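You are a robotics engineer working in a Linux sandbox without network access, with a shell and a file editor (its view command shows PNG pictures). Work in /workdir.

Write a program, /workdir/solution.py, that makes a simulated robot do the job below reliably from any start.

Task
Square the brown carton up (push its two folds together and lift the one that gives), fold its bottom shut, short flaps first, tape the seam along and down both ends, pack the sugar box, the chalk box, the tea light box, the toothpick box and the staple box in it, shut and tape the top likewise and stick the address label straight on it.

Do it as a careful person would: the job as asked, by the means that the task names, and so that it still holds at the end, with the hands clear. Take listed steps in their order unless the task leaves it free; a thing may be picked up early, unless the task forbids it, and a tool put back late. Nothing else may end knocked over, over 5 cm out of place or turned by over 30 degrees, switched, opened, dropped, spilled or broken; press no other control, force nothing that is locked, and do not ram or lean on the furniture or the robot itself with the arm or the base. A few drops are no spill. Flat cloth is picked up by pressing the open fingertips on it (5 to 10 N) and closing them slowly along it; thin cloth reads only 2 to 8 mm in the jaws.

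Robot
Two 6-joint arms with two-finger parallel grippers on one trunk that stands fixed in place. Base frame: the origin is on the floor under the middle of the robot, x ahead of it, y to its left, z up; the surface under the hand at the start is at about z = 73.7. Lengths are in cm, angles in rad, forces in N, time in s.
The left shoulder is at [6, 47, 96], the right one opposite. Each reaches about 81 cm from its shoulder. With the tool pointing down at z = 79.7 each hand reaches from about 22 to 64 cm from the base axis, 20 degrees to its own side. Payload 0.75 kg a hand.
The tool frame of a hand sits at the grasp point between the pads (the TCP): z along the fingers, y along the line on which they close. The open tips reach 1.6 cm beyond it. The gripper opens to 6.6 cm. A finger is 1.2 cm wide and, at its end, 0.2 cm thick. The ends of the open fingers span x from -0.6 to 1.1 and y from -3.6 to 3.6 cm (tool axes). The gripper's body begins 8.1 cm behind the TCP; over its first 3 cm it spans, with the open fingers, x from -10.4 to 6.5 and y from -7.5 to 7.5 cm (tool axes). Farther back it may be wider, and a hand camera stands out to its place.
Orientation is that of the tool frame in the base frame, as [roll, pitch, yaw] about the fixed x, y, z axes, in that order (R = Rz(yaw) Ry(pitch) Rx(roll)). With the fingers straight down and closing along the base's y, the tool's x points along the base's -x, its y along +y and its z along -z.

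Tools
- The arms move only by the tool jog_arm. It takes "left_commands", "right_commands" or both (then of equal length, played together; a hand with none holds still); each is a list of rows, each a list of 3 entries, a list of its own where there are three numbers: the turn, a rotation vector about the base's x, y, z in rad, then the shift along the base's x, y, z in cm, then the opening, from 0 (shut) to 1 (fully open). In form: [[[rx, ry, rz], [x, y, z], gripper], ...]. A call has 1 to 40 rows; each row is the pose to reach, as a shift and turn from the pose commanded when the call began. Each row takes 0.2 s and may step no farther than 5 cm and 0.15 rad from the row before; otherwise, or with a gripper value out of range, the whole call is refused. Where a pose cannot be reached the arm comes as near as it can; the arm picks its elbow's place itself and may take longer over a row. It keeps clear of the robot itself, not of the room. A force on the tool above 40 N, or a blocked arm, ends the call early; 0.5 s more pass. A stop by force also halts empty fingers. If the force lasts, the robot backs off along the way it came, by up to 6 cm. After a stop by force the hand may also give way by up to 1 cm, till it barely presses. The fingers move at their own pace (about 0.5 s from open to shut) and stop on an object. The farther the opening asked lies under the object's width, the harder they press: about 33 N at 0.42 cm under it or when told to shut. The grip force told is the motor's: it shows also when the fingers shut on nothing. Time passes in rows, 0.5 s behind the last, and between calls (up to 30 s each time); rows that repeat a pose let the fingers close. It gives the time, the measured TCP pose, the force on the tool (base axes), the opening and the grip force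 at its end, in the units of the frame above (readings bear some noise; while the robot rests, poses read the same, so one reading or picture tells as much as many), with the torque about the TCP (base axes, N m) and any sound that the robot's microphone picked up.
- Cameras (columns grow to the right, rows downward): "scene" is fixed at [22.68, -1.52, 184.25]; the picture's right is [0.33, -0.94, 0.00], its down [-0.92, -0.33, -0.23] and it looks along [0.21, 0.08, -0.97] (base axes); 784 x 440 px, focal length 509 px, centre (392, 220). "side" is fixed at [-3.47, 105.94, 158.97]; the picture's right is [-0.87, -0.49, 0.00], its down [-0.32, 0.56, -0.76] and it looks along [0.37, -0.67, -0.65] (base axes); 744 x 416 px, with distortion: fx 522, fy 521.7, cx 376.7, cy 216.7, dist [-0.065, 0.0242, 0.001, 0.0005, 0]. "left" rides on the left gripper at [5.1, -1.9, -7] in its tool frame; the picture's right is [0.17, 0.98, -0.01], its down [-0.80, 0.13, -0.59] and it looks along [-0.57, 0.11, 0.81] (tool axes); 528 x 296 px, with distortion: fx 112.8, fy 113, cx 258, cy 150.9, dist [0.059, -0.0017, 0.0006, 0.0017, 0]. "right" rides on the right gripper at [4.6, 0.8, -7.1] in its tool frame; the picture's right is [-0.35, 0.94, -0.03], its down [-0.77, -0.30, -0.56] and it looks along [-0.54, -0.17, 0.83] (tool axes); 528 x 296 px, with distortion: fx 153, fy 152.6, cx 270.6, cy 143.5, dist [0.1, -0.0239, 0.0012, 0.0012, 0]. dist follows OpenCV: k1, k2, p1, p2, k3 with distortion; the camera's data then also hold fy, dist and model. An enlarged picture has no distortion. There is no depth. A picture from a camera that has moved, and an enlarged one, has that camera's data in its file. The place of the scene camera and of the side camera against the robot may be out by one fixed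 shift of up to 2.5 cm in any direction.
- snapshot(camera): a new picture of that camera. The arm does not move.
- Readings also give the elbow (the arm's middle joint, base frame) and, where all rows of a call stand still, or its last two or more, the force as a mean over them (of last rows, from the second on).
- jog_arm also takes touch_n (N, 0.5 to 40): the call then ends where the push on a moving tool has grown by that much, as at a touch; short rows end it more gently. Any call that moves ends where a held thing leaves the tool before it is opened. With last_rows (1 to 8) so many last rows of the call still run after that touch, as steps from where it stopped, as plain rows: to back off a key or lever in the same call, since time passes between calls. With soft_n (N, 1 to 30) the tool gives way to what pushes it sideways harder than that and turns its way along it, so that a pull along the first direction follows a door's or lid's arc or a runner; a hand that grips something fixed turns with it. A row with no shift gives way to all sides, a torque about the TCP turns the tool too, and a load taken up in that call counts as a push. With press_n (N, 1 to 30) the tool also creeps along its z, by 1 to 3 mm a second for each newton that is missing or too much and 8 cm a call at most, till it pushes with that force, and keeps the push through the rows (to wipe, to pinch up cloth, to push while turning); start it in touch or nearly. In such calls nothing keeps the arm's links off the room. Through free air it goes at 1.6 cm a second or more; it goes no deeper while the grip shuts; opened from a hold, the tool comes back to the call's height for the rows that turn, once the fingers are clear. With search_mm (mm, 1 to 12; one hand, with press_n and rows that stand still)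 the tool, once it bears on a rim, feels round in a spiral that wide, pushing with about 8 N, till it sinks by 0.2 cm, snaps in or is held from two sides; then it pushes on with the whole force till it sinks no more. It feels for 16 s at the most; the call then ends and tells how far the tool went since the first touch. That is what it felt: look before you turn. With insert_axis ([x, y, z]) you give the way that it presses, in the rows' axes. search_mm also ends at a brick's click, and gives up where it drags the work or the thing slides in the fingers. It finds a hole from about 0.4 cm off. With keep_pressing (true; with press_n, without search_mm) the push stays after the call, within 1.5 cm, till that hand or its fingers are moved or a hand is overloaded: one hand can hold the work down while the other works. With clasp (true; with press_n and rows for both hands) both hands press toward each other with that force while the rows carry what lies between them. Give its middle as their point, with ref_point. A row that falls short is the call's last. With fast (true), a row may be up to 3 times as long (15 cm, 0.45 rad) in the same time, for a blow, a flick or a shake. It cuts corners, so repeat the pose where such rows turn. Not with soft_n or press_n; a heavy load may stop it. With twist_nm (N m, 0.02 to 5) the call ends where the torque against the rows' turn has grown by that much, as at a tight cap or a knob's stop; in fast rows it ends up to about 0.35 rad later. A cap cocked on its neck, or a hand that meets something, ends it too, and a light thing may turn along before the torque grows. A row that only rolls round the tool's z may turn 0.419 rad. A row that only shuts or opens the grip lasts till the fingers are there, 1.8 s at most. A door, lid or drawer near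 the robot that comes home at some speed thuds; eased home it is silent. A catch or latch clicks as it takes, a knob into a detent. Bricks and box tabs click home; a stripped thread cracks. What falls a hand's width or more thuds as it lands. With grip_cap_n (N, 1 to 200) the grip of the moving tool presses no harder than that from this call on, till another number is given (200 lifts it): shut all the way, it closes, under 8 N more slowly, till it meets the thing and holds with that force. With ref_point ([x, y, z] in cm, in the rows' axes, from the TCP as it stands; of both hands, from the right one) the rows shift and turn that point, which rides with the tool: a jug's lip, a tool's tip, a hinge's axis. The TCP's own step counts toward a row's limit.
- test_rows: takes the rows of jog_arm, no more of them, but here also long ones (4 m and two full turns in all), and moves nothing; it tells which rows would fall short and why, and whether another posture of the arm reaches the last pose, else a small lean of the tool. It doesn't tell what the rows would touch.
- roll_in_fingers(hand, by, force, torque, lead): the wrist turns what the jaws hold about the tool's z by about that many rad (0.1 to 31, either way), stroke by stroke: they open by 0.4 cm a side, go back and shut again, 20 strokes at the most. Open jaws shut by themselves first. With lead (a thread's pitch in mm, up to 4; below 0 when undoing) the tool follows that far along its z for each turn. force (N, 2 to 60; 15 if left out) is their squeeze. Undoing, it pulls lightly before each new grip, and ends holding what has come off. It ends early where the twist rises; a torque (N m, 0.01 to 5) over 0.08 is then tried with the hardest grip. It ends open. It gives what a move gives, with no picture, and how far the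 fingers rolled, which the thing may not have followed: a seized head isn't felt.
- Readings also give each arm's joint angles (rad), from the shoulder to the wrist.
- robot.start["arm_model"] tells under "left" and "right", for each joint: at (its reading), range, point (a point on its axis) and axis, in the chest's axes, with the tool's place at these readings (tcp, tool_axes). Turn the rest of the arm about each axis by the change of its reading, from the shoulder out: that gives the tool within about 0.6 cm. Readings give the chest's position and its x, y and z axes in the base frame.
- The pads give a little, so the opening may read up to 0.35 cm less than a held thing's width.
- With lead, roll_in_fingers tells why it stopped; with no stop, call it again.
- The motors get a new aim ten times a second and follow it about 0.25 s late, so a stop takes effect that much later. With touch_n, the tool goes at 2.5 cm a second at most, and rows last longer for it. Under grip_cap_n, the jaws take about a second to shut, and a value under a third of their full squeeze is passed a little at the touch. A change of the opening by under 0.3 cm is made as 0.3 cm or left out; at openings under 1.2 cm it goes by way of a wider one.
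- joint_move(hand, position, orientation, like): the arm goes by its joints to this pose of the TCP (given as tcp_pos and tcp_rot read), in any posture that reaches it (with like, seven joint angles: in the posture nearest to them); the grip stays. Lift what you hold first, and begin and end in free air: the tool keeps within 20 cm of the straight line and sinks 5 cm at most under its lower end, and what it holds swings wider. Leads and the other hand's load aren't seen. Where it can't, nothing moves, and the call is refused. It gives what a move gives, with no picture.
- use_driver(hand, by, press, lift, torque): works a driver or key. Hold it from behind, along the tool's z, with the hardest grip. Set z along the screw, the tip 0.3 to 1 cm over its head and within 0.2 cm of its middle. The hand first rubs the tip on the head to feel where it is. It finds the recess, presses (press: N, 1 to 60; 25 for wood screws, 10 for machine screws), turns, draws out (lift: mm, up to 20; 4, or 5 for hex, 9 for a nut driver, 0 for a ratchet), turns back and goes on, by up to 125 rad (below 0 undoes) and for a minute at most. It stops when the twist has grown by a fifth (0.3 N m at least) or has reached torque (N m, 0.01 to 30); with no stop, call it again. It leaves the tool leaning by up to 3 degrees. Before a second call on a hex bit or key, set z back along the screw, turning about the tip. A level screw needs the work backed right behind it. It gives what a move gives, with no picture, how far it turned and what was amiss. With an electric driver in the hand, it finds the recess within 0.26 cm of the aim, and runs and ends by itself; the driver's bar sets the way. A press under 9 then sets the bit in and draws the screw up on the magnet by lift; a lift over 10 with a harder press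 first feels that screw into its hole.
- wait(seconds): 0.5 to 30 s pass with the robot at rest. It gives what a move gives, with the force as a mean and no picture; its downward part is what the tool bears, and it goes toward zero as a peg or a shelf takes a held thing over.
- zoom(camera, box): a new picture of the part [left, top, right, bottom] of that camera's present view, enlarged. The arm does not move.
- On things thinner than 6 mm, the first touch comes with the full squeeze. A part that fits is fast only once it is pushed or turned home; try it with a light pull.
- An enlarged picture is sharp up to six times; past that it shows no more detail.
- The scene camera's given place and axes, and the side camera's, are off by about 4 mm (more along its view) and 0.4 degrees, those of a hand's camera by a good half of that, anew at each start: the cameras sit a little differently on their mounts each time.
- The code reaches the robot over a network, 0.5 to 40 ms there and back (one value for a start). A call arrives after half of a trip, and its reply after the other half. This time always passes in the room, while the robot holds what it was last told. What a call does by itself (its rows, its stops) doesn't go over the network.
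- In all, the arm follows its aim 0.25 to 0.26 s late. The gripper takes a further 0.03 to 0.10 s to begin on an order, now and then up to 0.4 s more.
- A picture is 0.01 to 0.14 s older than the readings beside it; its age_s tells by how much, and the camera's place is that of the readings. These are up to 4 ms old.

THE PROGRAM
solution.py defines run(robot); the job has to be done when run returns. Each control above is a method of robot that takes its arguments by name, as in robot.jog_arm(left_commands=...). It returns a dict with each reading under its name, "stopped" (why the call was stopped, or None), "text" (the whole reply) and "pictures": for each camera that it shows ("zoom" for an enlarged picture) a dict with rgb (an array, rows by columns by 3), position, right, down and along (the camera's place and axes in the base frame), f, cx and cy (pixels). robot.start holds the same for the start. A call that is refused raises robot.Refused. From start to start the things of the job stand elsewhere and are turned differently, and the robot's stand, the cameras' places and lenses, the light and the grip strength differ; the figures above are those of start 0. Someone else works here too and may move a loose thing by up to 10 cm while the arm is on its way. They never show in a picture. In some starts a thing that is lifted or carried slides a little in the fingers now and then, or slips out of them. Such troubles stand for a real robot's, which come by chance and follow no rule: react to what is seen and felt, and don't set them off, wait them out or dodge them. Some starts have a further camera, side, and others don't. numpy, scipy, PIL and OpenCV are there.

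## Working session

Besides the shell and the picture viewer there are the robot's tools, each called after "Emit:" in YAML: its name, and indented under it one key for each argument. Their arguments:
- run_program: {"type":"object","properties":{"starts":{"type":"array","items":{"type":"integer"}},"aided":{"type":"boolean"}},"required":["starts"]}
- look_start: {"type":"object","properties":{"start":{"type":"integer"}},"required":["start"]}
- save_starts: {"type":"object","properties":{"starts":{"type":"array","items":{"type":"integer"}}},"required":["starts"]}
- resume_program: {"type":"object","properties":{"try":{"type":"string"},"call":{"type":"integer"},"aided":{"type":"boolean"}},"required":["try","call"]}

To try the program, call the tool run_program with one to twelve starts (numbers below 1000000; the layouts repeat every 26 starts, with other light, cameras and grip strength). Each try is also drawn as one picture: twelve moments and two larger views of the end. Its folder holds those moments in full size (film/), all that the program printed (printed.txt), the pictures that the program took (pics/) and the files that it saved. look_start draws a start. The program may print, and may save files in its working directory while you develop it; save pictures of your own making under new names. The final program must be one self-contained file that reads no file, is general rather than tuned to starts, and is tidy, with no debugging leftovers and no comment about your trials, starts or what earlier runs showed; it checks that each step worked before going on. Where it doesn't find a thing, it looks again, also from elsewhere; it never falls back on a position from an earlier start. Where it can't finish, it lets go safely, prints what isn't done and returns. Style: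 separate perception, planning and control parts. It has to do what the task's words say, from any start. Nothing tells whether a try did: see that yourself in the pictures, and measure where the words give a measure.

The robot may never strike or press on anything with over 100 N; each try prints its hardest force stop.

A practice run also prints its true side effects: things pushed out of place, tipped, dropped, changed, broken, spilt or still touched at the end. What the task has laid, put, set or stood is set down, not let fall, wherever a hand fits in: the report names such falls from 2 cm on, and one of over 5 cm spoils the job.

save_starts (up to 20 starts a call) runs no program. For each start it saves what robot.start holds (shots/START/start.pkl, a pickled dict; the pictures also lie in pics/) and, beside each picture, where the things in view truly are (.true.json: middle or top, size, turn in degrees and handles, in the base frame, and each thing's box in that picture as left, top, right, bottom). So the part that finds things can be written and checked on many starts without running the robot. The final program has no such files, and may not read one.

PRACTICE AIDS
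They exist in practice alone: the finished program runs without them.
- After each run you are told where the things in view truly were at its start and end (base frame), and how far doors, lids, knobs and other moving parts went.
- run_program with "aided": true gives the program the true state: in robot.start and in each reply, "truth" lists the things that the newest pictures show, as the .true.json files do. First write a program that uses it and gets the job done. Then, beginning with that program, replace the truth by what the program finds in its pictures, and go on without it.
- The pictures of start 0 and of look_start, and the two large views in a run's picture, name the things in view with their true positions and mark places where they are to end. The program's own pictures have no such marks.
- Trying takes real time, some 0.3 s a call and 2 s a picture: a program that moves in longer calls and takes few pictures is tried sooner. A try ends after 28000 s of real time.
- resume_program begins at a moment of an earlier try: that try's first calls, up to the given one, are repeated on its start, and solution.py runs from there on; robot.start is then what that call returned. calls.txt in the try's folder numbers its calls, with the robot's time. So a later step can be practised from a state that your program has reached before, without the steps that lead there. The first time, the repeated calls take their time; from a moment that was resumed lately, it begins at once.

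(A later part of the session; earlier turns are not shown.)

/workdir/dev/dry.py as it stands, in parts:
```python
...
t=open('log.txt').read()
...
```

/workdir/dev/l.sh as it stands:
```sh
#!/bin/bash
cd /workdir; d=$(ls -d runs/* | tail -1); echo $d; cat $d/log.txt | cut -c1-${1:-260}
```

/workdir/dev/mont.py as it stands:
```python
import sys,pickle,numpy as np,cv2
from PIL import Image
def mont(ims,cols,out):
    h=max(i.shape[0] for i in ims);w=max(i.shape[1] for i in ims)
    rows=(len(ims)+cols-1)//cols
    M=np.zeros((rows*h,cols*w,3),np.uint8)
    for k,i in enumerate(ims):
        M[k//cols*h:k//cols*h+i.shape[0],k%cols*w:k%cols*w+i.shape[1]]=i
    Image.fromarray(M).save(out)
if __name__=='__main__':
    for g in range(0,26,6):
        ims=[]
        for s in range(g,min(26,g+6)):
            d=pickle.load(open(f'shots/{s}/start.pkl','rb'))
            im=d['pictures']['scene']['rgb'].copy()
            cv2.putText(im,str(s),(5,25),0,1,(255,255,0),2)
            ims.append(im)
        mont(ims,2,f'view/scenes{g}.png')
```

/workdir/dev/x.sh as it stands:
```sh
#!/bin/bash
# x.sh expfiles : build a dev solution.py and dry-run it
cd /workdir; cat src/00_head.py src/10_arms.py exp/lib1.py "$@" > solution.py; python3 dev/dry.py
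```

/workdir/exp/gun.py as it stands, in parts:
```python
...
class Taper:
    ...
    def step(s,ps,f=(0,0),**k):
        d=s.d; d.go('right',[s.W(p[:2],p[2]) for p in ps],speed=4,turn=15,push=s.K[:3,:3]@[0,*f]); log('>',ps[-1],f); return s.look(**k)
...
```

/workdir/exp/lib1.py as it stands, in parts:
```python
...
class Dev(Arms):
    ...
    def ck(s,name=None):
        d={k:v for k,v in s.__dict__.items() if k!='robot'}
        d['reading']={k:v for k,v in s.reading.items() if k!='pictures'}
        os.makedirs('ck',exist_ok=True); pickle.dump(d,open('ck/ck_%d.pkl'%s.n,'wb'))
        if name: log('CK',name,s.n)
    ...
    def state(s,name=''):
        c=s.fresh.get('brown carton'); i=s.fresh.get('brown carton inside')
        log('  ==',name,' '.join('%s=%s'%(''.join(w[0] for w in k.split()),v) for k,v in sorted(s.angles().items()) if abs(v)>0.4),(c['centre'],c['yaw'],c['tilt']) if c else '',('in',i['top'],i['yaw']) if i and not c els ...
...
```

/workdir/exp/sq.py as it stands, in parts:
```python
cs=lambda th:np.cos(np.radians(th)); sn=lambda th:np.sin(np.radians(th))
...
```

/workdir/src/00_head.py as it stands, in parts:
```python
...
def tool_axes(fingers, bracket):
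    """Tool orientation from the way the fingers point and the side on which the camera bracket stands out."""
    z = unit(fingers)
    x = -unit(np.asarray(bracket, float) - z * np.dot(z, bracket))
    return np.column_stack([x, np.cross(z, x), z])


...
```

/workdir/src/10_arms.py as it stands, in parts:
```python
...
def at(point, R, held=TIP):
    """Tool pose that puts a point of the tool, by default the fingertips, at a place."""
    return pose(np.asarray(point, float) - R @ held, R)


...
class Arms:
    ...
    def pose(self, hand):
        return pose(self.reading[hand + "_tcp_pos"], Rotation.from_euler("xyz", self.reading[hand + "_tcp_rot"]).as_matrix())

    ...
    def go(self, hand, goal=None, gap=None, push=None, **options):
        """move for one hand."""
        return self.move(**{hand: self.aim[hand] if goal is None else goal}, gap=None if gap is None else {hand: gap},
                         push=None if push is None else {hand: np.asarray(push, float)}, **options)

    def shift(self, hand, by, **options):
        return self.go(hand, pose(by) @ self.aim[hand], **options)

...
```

View /workdir/view/a.png

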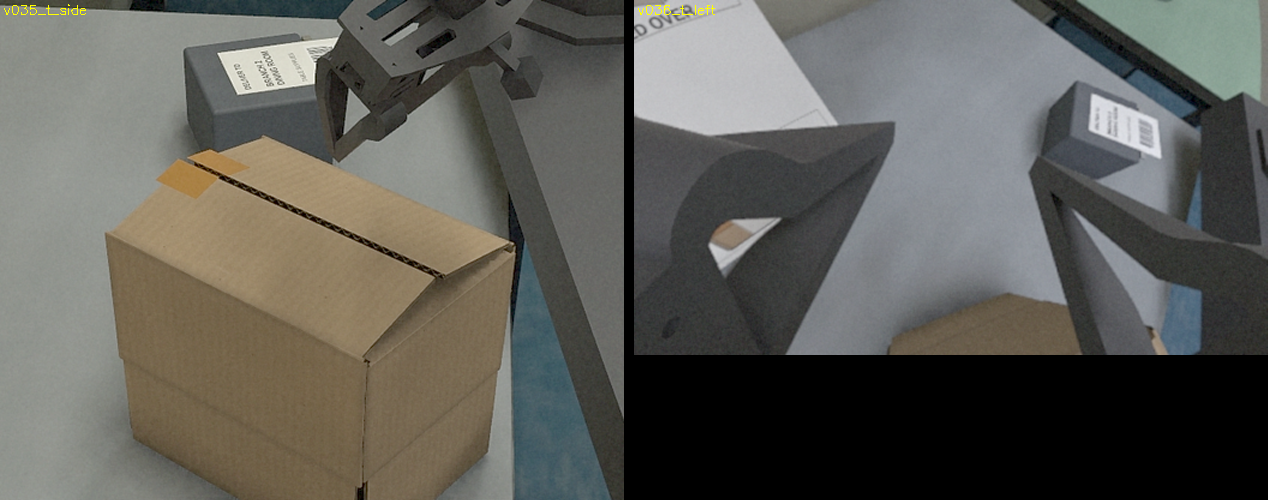

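```bash
cd /workdir && dev/l.sh 150 | head -4; grep -l heard runs/*/log.txt runs/*/printed.txt; grep -h '^#' runs/049*/log.txt | head -9; grep -h '^#' runs/051*/log.txt | head -8; cut -c1-170 runs/007*/log.txt | head -30
```

```text
runs/052_start8
#124 r [ 68.1 -26.7 114.1] e [ 0.54 -0.46 -0.08] 0.7 F [-6 -1 -5] o 2.18
     ['heard: snap']
#125 l [ 34.1   3.8 100.1] e [-0.06  0.01 -0.02] 0.1 F [ 0  0 -2] o 6.58
runs/048_start8/log.txt
runs/049_start8/log.txt
runs/052_start8/log.txt
#96 r [ 55.3 -14.4 103.2] e [-0.14  0.01 -0.19] 0.7 F [-4 -2 -3] o 2.18
#98 r [ 53.5 -12.8 102.2] e [-0.3   0.13 -0.7 ] 1.6 F [ 7  1 -9] o 2.18
#100 r [ 49.3  -8.5 108.2] e [-0.04  0.11 -0.59] 1.0 F [ 2 -1 -7] o 2.18
#102 r [ 45.7  -4.9 111.1] e [ 0.05  0.2  -0.03] 0.3 F [ 3  0 -8] o 2.18
#104 r [ 44.1  -3.2 111.7] e [ 0.04  0.28 -0.14] 0.3 F [ 2  0 -7] o 2.18
#106 r [ 42.1  -1.4 111.9] e [ 0.    0.29 -0.06] 0.4 F [ 1  0 -7] o 2.18
#108 r [ 41.2  -0.6 111.9] e [ 0.14  0.05 -0.07] 0.4 F [ 1  0 -2] o 2.18
#110 r [ 40.4  -0.  112.3] e [ 0.04 -0.03 -0.01] 0.2 F [-1 -2 -1] o 2.18
#113 r [ 40.3   0.1 112.6] e [-0.08  0.05 -0.23] 0.9 F [ 2  2 -9] o 2.18
#102 r [ 57.5 -16.2  98.3] e [-0.06  0.02 -0.48] 1.3 F [ 0  0 -2] o 2.18
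#104 r [ 56.1 -14.4  98.7] e [-0.51  0.68 -0.45] 2.2 F [ 8  0 -9] o 2.29
#106 r [ 47.5  -6.4 109.6] e [-0.72  0.52 -0.38] 1.0 F [ 2  0 -9] o 2.26
#108 r [ 44.2  -3.1 111.1] e [-0.28  0.28 -0.27] 0.5 F [ 1  0 -8] o 2.21
#110 r [ 38.1   2.8 110.1] e [-0.18  0.18 -0.12] 0.6 F [-2 -6 -3] o 2.18
#112 r [ 34.7   5.7 109. ] e [-0.63  0.28 -0.03] 1.3 F [-2 -4 -3] o 2.18
#114 r [ 34.3   6.5 109. ] e [ 0.03 -0.04 -0.12] 0.5 F [-1 -5 -2] o 2.18
#116 r [ 31.5   9.2 108.9] e [ 0.16 -0.04 -0.16] 0.3 F [-1 -4 -1] o 2.18
  gun in hand [ 1.58 -0.24 -0.52] e [-0.14  0.01  0.99] n [-0.02  1.   -0.02] roller [ 54.54 -31.48  78.5 ]
#19 t25 r p [ 46.41 -25.46 104.42] e [-0.18  0.06 -1.96] [-1.4  2.3  0.3] F [-1.2, -0.8, -7.1] M [-0.03, 0.04, 0.05] o 2.18 20.4
#20 t30 r p [ 23.39  -6.61 102.85] e [ 0.01 -0.1  -0.96] [-1.3  0.1 -0.4] F [-3.0, -6.4, -6.7] M [0.16, -0.15, 0.03] o 2.18 20.1
  see a {'back bottom': 0.0, 'back wall': 178.0, 'back top': 0.0, 'front bottom': 0.0, 'left bottom': 0.0, 'left wall': 2.0, 'front top': 0.0}
  gun in hand [ 1.6   0.11 -0.54] e [-0.18  0.05  0.98] n [-0.03  1.   -0.05] roller [25.79 -7.79 79.99]
#22 t32 r p [ 23.78  -6.6  100.23] e [ 0.04 -0.08 -0.51] [-0.9  0.5 -0.4] F [0.5, -0.8, -1.8] M [-0.04, -0.01, -0.02] o 2.18 19.9
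  see b {'back bottom': 0.0, 'back wall': 178.0, 'back top': 0.0, 'front bottom': 0.0, 'left bottom': 0.0, 'left wall': 2.0, 'front top': 0.0}
  gun in hand [ 1.62  0.1  -0.49] e [-0.19  0.05  0.98] n [ 0.08  1.   -0.03] roller [26.86 -7.76 77.44]
CK over 23
#24 t33 r p [24.67 -6.79 98.77] e [ 0.93 -0.27  0.03] [-0.3 -0.2 -0.6] F [6.2, 5.2, 11.6] M [-0.17, 0.43, -0.01] o 2.26 19.8
  see t {'back bottom': 0.0, 'back wall': 178.0, 'back top': 0.0, 'front bottom': 0.0, 'left bottom': 0.0, 'left wall': 2.0, 'front top': 0.0}
  gun in hand [ 1.56  0.27 -0.64] e [-0.24  0.06  0.97] n [0.3  0.95 0.01] roller [27.22 -5.85 76.17]
CK t 25
#26 t34 r p [24.88 -7.   98.57] e [ 1.14 -0.48  0.83] [ 0.4 -0.7 -0.5] F [5.6, 3.5, 19.2] M [-0.37, 0.84, 0.03] o 2.29 20.4
  see t {'back bottom': 0.0, 'back wall': 178.0, 'back top': 0.0, 'front bottom': 0.0, 'left bottom': 0.0, 'left wall': 2.0, 'front top': 0.0}
  gun in hand [ 1.63  0.32 -0.75] e [-0.26  0.08  0.96] n [0.39 0.92 0.03] roller [27.05 -5.03 76.17]
CK t 27
#28 t36 r p [26.41 -6.68 97.49] e [-0.33 -0.16 -0.25] [-0.5  0.  -0.3] F [-3.1, -5.4, 4.2] M [0.01, -0.28, 0.0] o 2.21 19.7
  see t {'back bottom': 0.4, 'back wall': 178.0, 'back top': 0.0, 'front bottom': 0.0, 'left bottom': 0.0, 'left wall': 2.0, 'front top': 0.0}
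  gun in hand [ 1.69  0.2  -0.78] e [-0.22 -0.01  0.98] n [0.03 1.   0.02] roller [30.84 -7.12 75.26]
CK t 29
#30 t37 r p [29.52 -6.49 97.52] e [-0.22  0.03 -0.22] [-0.5  0.  -0.4] F [-3.6, -5.8, 3.2] M [0.05, -0.34, -0.01] o 2.21 19.7
  see t {'back bottom': 0.4, 'back wall': 178.0, 'back top': 0.0, 'front bottom': 0.0, 'left bottom': 0.0, 'left wall': 2.0, 'front top': 0.0}
  gun in hand [ 1.67  0.23 -0.76] e [-0.22 -0.01  0.97] n [0.07 1.   0.03] roller [33.99 -6.67 75.29]
CK t 31
#32 t38 r p [32.4  -6.56 97.53] e [-0.34 -0.04 -0.21] [-0.5  0.1 -0.3] F [-4.2, -5.9, 3.1] M [0.03, -0.33, -0.03] o 2.21 20.2
  see t {'back wall': 178.0, 'back bottom': 0.4, 'back top': 0.0, 'front bottom': -0.0, 'left wall': 2.0, 'front top': -0.0, 'left bottom': 0.0}
  gun in hand [ 1.61  0.19 -0.81] e [-0.22 -0.01  0.98] n [0.04 1.   0.02] roller [36.83 -6.91 75.3 ]
CK t 33
#34 t41 r p [ 34.54  -6.56 101.71] e [-0.2  -0.04 -1.03] [-1.2  0.8 -0. ] F [-4.8, -7.3, -7.0] M [0.16, -0.08, 0.01] o 2.21 20.1
```

```bash
cd /workdir; cat > exp/e26.py <<'E'
def main(robot):
    d=Dev(robot,('051',103)); t=Taper(d); V=dict(cams=('side','scene'),n='t')
    t.step([(-13.5,2,-72)],keep=True); d.ck('wall')
    for f in (3,5,7,9): t.step([(-12,2,-72)],(f,0))
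    t.step([(-12,4.8,-72)],(9,0))
    t.step([(-13,5,-60),(-12.5,7.5,-20),(-10,7.3,14)],keep=True)
    t.step([(-10,6.4,14)],(0,-9))
    t.step([(-7,6.4,14)],(0,-9),**V); d.ck('top')
    t.step([(-4,6.4,14)],(0,-6))
    t.step([(-1,6.4,14)],(0,-4))
    t.step([(1,9,14)],**V)
E
dev/x.sh exp/sq.py exp/turn.py exp/fold.py exp/gun.py exp/e26.py
```

```text
DRY call 126 arms 2.9 finger roller 3 / 4
DRY call 128 arms 2.4 finger roller 2 / 5
DRY ok
```

Emit:
resume_program:
  try: "051_start8"
  call: 103
  aided: true

```text
start 8: the program ran to its end; ended at 213 s after 27 calls; force stops 0; side effects: branch carton back bottom is still touched; branch carton front bottom is still touched; tape gun is still touched; picture: runs/053_start8/film.png
truly, at the start (base frame, cm): brown carton middle [35.6, 12.9, 73.4], turned -95.0 degrees; sugar box middle [36.2, 35.0, 75.0], turned 71.0 degrees; brown carton inside top [31.1, 13.2, 81.0], turned -95.0 degrees; chalk box middle [64.1, 14.6, 74.3], turned -6.0 degrees; tea light box middle [54.4, 24.1, 74.9], turned -22.0 degrees; toothpick box middle [67.4, 27.3, 74.9], turned 80.0 degrees; staple box middle [48.9, 48.4, 74.5], turned 83.0 degrees; address label middle [35.0, -40.8, 80.7], turned -79.0 degrees; brown carton back bottom flap middle [25.5, -1.4, 74.3], turned to 0.0 degrees (shut 90.0, open 0.0); brown carton back wall middle [34.4, -2.1, 74.3], turned to 178.0 degrees (shut 90.0, open 0.0); brown carton front bottom flap middle [26.7, 13.6, 73.4], turned to 0.0 degrees (shut 90.0, open 0.0); brown carton back top flap middle [43.3, -2.8, 74.3], turned to 0.0 degrees (shut 90.0, open 0.0); brown carton left bottom flap middle [27.3, 16.5, 74.0], turned to 0.0 degrees (shut 90.0, open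 0.0); brown carton left wall middle [35.8, 15.9, 74.0], turned to 2.0 degrees (shut 90.0, open 0.0); brown carton front top flap middle [44.4, 12.2, 73.4], turned to 0.0 degrees (shut 90.0, open 0.0); brown carton left top flap middle [44.3, 15.2, 74.0], turned to 0.0 degrees (shut 90.0, open 0.0)
truly, at the end (base frame, cm): brown carton middle [30.7, -3.1, 85.8], turned -44.0 degrees; sugar box middle [36.2, 35.0, 75.0], turned 71.0 degrees; brown carton inside top [36.0, 2.4, 90.3], turned -44.0 degrees; chalk box middle [64.1, 14.6, 74.3], turned -6.0 degrees; tea light box middle [54.4, 24.1, 74.9], turned -22.0 degrees; toothpick box middle [67.4, 27.3, 74.9], turned 80.0 degrees; staple box middle [48.9, 48.4, 74.5], turned 83.0 degrees; address label middle [35.0, -40.8, 80.7], turned -79.0 degrees; brown carton left bottom flap middle [31.1, 7.0, 90.5], turned to 90.0 degrees (shut 90.0, open 0.0); brown carton front bottom flap middle [33.4, -0.3, 90.9], turned to 90.3 degrees (shut 90.0, open 0.0); brown carton left wall middle [28.4, 9.7, 85.8], turned to 88.6 degrees (shut 90.0, open 0.0); brown carton back bottom flap middle [38.9, 5.0, 90.9], turned to 90.3 degrees (shut 90.0, open 0.0); red tape gun middle [36.8, 2.0, 108.8], turned -44.0 degrees; brown carton back wall middle [41.6, 7.8, 85.8], turned to 91.4 degrees (shut 90.0, open 0.0); brown carton right bottom flap middle [41.2, -2.4, 90.5], turned to 90.0 degrees (shut 90.0, open 0.0); brown carton left top flap middle [28.4, 9.7, 77.3], turned to -0.0 degrees (shut 90.0, open 0.0)
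truly, parts that move: brown carton back bottom flap turns from 90 (shut) to 0 (open) degrees: 0 at the start, 0 to 90.3 on the way, 90.3 at the end; brown carton back wall turns from 90 (shut) to 0 (open) degrees: 178 at the start, 91.4 to 178 on the way, 91.4 at the end; brown carton front bottom flap turns from 90 (shut) to 0 (open) degrees: 0 at the start, 0 to 90.3 on the way, 90.3 at the end; brown carton back top flap turns from 90 (shut) to 0 (open) degrees: 0 at the start, 0 to 0 on the way, 0 at the end; brown carton left bottom flap turns from 90 (shut) to 0 (open) degrees: 0 at the start, 0 to 90 on the way, 90 at the end; brown carton left wall turns from 90 (shut) to 0 (open) degrees: 2 at the start, 2 to 88.6 on the way, 88.6 at the end; brown carton front top flap turns from 90 (shut) to 0 (open) degrees: 0 at the start, 0 to 0 on the way, 0 at the end; brown carton left top flap turns from 90 (shut) to 0 (open) degrees: 0 at the start, 0 to 0 on the way, -0 at the end
```

```bash
cd /workdir && cat > dev/t.sh <<'E'
#!/bin/bash
/workdir/dev/l.sh 200 | sed -E 's/^#([0-9]+) r.* F (\[[^]]*\]).*/@\1 \2/; /^#/d; s/gun \[[^]]*\] //' | tr -d '\n' | sed 's/@/\n/g; s/  */ /g'; echo
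E
chmod +x dev/t.sh; dev/t.sh; python3 dev/v.py c=4 s=0.9 g=0.7 'v*_t_side'
```

```text
runs/053_start8
104 [-4 -1 -2]> (-13.5, 2, -72) (0, 0) rel 98 twist 1 rollerK [ 0. -13.3 1.9] lean -70 side 0 yaw 0 offK [-0.36 -1.47 -0.82]CK wall 105
106 [ 7 -1 -10] ['heard: rip']> (-12, 2, -72) (3, 0) rel 98 twist 1 rollerK [ 0.2 -12.2 1.8] lean -70 side 1 yaw 1
108 [ 8 -1 -9]> (-12, 2, -72) (5, 0) rel 98 twist 2 rollerK [ 0.2 -12.2 1.7] lean -70 side 1 yaw 1
110 [ 6 -4 -8]> (-12, 2, -72) (7, 0) rel 98 twist 2 rollerK [ 0.2 -12.2 1.7] lean -70 side 1 yaw 1
112 [ 6 -7 -8]> (-12, 2, -72) (9, 0) rel 98 twist 2 rollerK [ 0.2 -12.2 1.7] lean -70 side 1 yaw 1
114 [10 -3 -9]> (-12, 4.8, -72) (9, 0) rel 98 twist 9 rollerK [ 0.3 -12.1 1.9] lean -61 side 2 yaw 0
116 [ 1 1 -9]
117 [ 0 0 -7]> (-10, 7.3, 14) (0, 0) rel 101 twist 0 rollerK [-0. -9.3 7.6] lean 12 side 2 yaw 3 offK [ 0.3 -1.08 -0.53]
119 [0 1 4] ['heard: rip']> (-10, 6.4, 14) (0, -9) rel 101 twist 0 rollerK [ -0.5 -10. 6.4] lean 13 side 1 yaw -1
121 [-1 -4 2] ['heard: rip']> (-7, 6.4, 14) (0, -9) rel 101 twist -0 rollerK [-0.5 -8. 6.4] lean 14 side 1 yaw 0CK top 123
124 [-1 -4 2] ['heard: rip']> (-4, 6.4, 14) (0, -6) rel 101 twist 1 rollerK [-0.2 -5. 6.4] lean 15 side 1 yaw -1
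126 [-2 -5 -2] ['heard: rip']> (-1, 6.4, 14) (0, -4) rel 101 twist 0 rollerK [-0.2 -1.7 6.4] lean 14 side 1 yaw -1
128 [ 0 1 -7]> (1, 9, 14) (0, 0) rel 100 twist 0 rollerK [0.1 0.9 8. ] lean 13 side 0 yaw -1
/workdir/runs/053_start8 2
```

View /workdir/view/a.png

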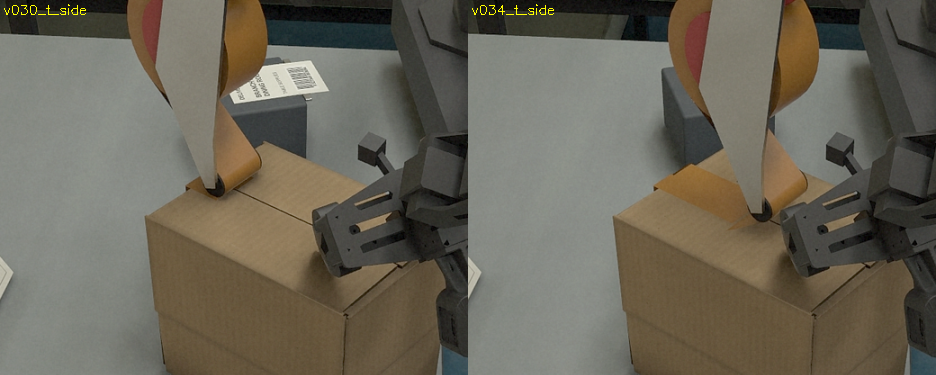

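```bash
cd /workdir; cat >> exp/fold.py <<'E'
def side_hold(up=0): return at([5.8,-1,5.3+up],tool_axes([-sn(42),0,-cs(42)],-Z),[-0.6,0,1.6])
E
cat > exp/e26.py <<'E'
def main(robot):
    d=Dev(robot,('053',127)); t=Taper(d); V=dict(cams=('side',),n='t',y=8); K=t.K
    d.shift('left',4*Z,push=0*Z,speed=5); d.state()
    d.go('left',[pose(8*K[:3,0])@d.aim['left'],K@pose(2*X)@side_hold(3),K@side_hold(2)]); d.go('left',K@side_hold(-0.2),push=-15*Z,speed=4); d.state()
    t.step([(4,6.4,14)],(0,-6))
    t.step([(10.3,6.4,14)],(0,-6),**V); d.ck('end')
    t.step([(11,7.3,20),(13.2,6.5,50),(13.2,4.5,62)],keep=True,**V); d.ck('side')
    t.step([(12,4.5,62)],(-3,0))
    t.step([(12,4.5,62)],(-5,0),**V)
    t.step([(12,1.5,62)],(-5,0),**V); d.ck('down')
    for l in (50,40,30,20): t.step([(13,1.5,l)])
    t.step([(15,8,10)],**V)
E
dev/x.sh exp/sq.py exp/turn.py exp/fold.py exp/gun.py exp/e26.py
```

```text
DRY call 128 arms 1.8 finger plate 4 / 6
DRY call 129 arms 1.4 finger plate 14 / 15
DRY call 130 arms 1.4 finger plate 0 / 5
DRY call 131 arms 1.6 finger roller 0 / 5
DRY call 133 arms 2.8 finger plate 0 / 8
DRY ok
```

```bash
cd /workdir && ls src exp dev && cat exp/e26.py && cat exp/gun.py
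```

```text
dev:
calls.py
dry.py
fitf.py
fith.py
fitj.py
fitk.py
geo.py
grid.py
l.sh
layouts.py
mont.py
ov.py
t.sh
v.py
x.sh

exp:
e1.py
e10.py
e11.py
e12.py
e13.py
e14.py
e15.py
e16.py
e17.py
e18.py
e19.py
e2.py
e20.py
e21.py
e22.py
e23.py
e24.py
e25.py
e26.py
e3.py
e4.py
e5.py
e6.py
e7.py
e8.py
e9.py
fold.py
gun.py
lib0.py
lib1.py
sq.py
turn.py

src:
00_head.py
10_arms.py
def main(robot):
    d=Dev(robot,('053',127)); t=Taper(d); V=dict(cams=('side',),n='t',y=8); K=t.K
    d.shift('left',4*Z,push=0*Z,speed=5); d.state()
    d.go('left',[pose(8*K[:3,0])@d.aim['left'],K@pose(2*X)@side_hold(3),K@side_hold(2)]); d.go('left',K@side_hold(-0.2),push=-15*Z,speed=4); d.state()
    t.step([(4,6.4,14)],(0,-6))
    t.step([(10.3,6.4,14)],(0,-6),**V); d.ck('end')
    t.step([(11,7.3,20),(13.2,6.5,50),(13.2,4.5,62)],keep=True,**V); d.ck('side')
    t.step([(12,4.5,62)],(-3,0))
    t.step([(12,4.5,62)],(-5,0),**V)
    t.step([(12,1.5,62)],(-5,0),**V); d.ck('down')
    for l in (50,40,30,20): t.step([(13,1.5,l)])
    t.step([(15,8,10)],**V)
GUN_MID=np.array([9.35,1.75,0]); ROLLER=np.array([23.55,-3.35,0])
def gun_pose(t,R0):
    def res(x):
        R=Rotation.from_rotvec(x[:3]).as_matrix()@R0; p=x[3:]
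        yaw=np.degrees(np.arctan2(R[1,0],R[0,0])); h=np.hypot(R[0,0],R[1,0])
        ext=np.abs(R[2])@[30.7,12.5,5.8]
        return np.r_[p-t['handles'][0],p+R@GUN_MID-t['centre'],((yaw-t['yaw']+180)%360-180)*0.1*h*(h>0.4),0.1*(np.degrees(np.arccos(R[2,2]))-t['tilt']),0.7*(ext-np.diff(t['foot_top_z'])),x[:3]*0.05]
    x=optimize.least_squares(res,np.r_[0,0,0,t['handles'][0]]).x
    return pose(x[3:],Rotation.from_rotvec(x[:3]).as_matrix()@R0)
def gun_in_hand(d,keep=True):
    T=d.pose('right')
    if FAKE or 'red tape gun' not in d.fresh: log('  no gun truth'); return
    G=gun_pose(d.fresh['red tape gun'],(T@d.v['H'])[:3,:3]); H=inv(T)@G; Q=inv(carton(d))@G
    if keep: d.v['H']=H
    log('  gun',apply(inv(H),[0,0,0]).round(1),'rel %.0f twist %.0f'%(np.degrees(np.arccos(H[2,0])),-np.degrees(H[1,0])),'rollerK',apply(Q,ROLLER).round(1),'lean %.0f side %.0f yaw %.0f'%(np.degrees(np.arctan2(-Q[1,0],-Q[2,0])),np.degrees(Q[2,2]),np.degrees(Q[1,2])))
    return Q
def gun_at(roller,lean,yaw=0):
    return at(roller,rot(Z,yaw)@rot(X,-lean)@np.column_stack([-Z,-Y,-X]),ROLLER)
def pitched(az,p): return rot(Z,az)@rot(Y,-p)@tool_axes(-Z,X)
def pick_gun(d,along=4.3):
    g=d.v['g']=d.truth['red tape gun']; az=g['yaw']+180
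    ax=rot(Z,g['yaw'])@X; p=np.array(g['handles'][0])+ax*along+0.2*Z; L=24.5-along
    R=pitched(az,0); up=[pose(p+ax*L*(1-cs(a))*0.5+Z*L*sn(a),pitched(az,min(a,20))) for a in (10,20,35,50,62)]
    d.shift('right',[0,-14,3]); reach(d,'right',[pose(p+[0,-8,24],R),pose(p,R)]+up)
    d.go('right',[pose(p+[0,-8,24],R),pose(p+[0,0,12],R),pose(p+[0,0,6],R)],gap=5.3)
    d.go('right',pose(p,R),speed=6)
    d.go('right',gap=0,hold=4)
    d.burden['right']=(3.0,np.array([6,0,2.])); d.v['H']=inv(pose(p,R))@pose(g['handles'][0],rot(Z,g['yaw']))
    q=np.array([42,-30,108.])
    def look(): d.see('up',q-8*Z,45,('right','scene')); gun_in_hand(d)
    d.go('right',up+[pose(q,pitched(az,20))],speed=8); look()
    d.go('right',[pose(q,pitched(a,b)) for a,b in ((100,20),(25,25))])
    d.swing('right',pose(q,pitched(25,80)))
    d.go('right',pose(q+[3,1,6],pitched(25,120)),hold=2); look()
class Taper:
    def __init__(s,d): s.d=d; s.K=carton(d); d.v.setdefault('off',np.zeros(3))
    def W(s,p,l): return pose(-s.d.v['off'])@s.K@gun_at([0,*p],l)@inv(s.d.v['H'])
    def look(s,keep=False,cams=('scene',),n='q',y=-8):
        d=s.d; d.see(n,apply(s.K,[0,y,6]),32,cams,True); Q=gun_in_hand(d,keep)
        if keep and Q is not None:
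            H=d.v['H']; H[:3,3]=-H[:3,:3]@[4,0,0.3]; d.contact['right']=apply(H,ROLLER)
            d.v['off']=apply(carton(d)@Q,ROLLER)-apply(d.aim['right']@H,ROLLER); log('  offK',s.K[:3,:3].T@d.v['off'])
        return Q
    def step(s,ps,f=(0,0),**k):
        d=s.d; d.go('right',[s.W(p[:2],p[2]) for p in ps],speed=4,turn=15,push=s.K[:3,:3]@[0,*f]); log('>',ps[-1],f); return s.look(**k)
def peek(d,t):
    K=t.K; d.go('right',[t.W((-12,14),0),t.W((-34,10),-15)])
    d.shift('left',9*Z,push=0*Z); d.see('t',K[:3,3]+5*Z,32,('side',))
    T=K@at([1,-21,8],rot(Z,-25)@tool_axes([0,-sn(55),-cs(55)],-Z)); T0=K@pose([0,8,16],(inv(K)@T)[:3,:3])
    reach(d,'left',[T0,T]); d.go('left',[T0,pose(5*Z)@blend(T0,T,0.8),T]); d.see('t',None,0,('left',))
```

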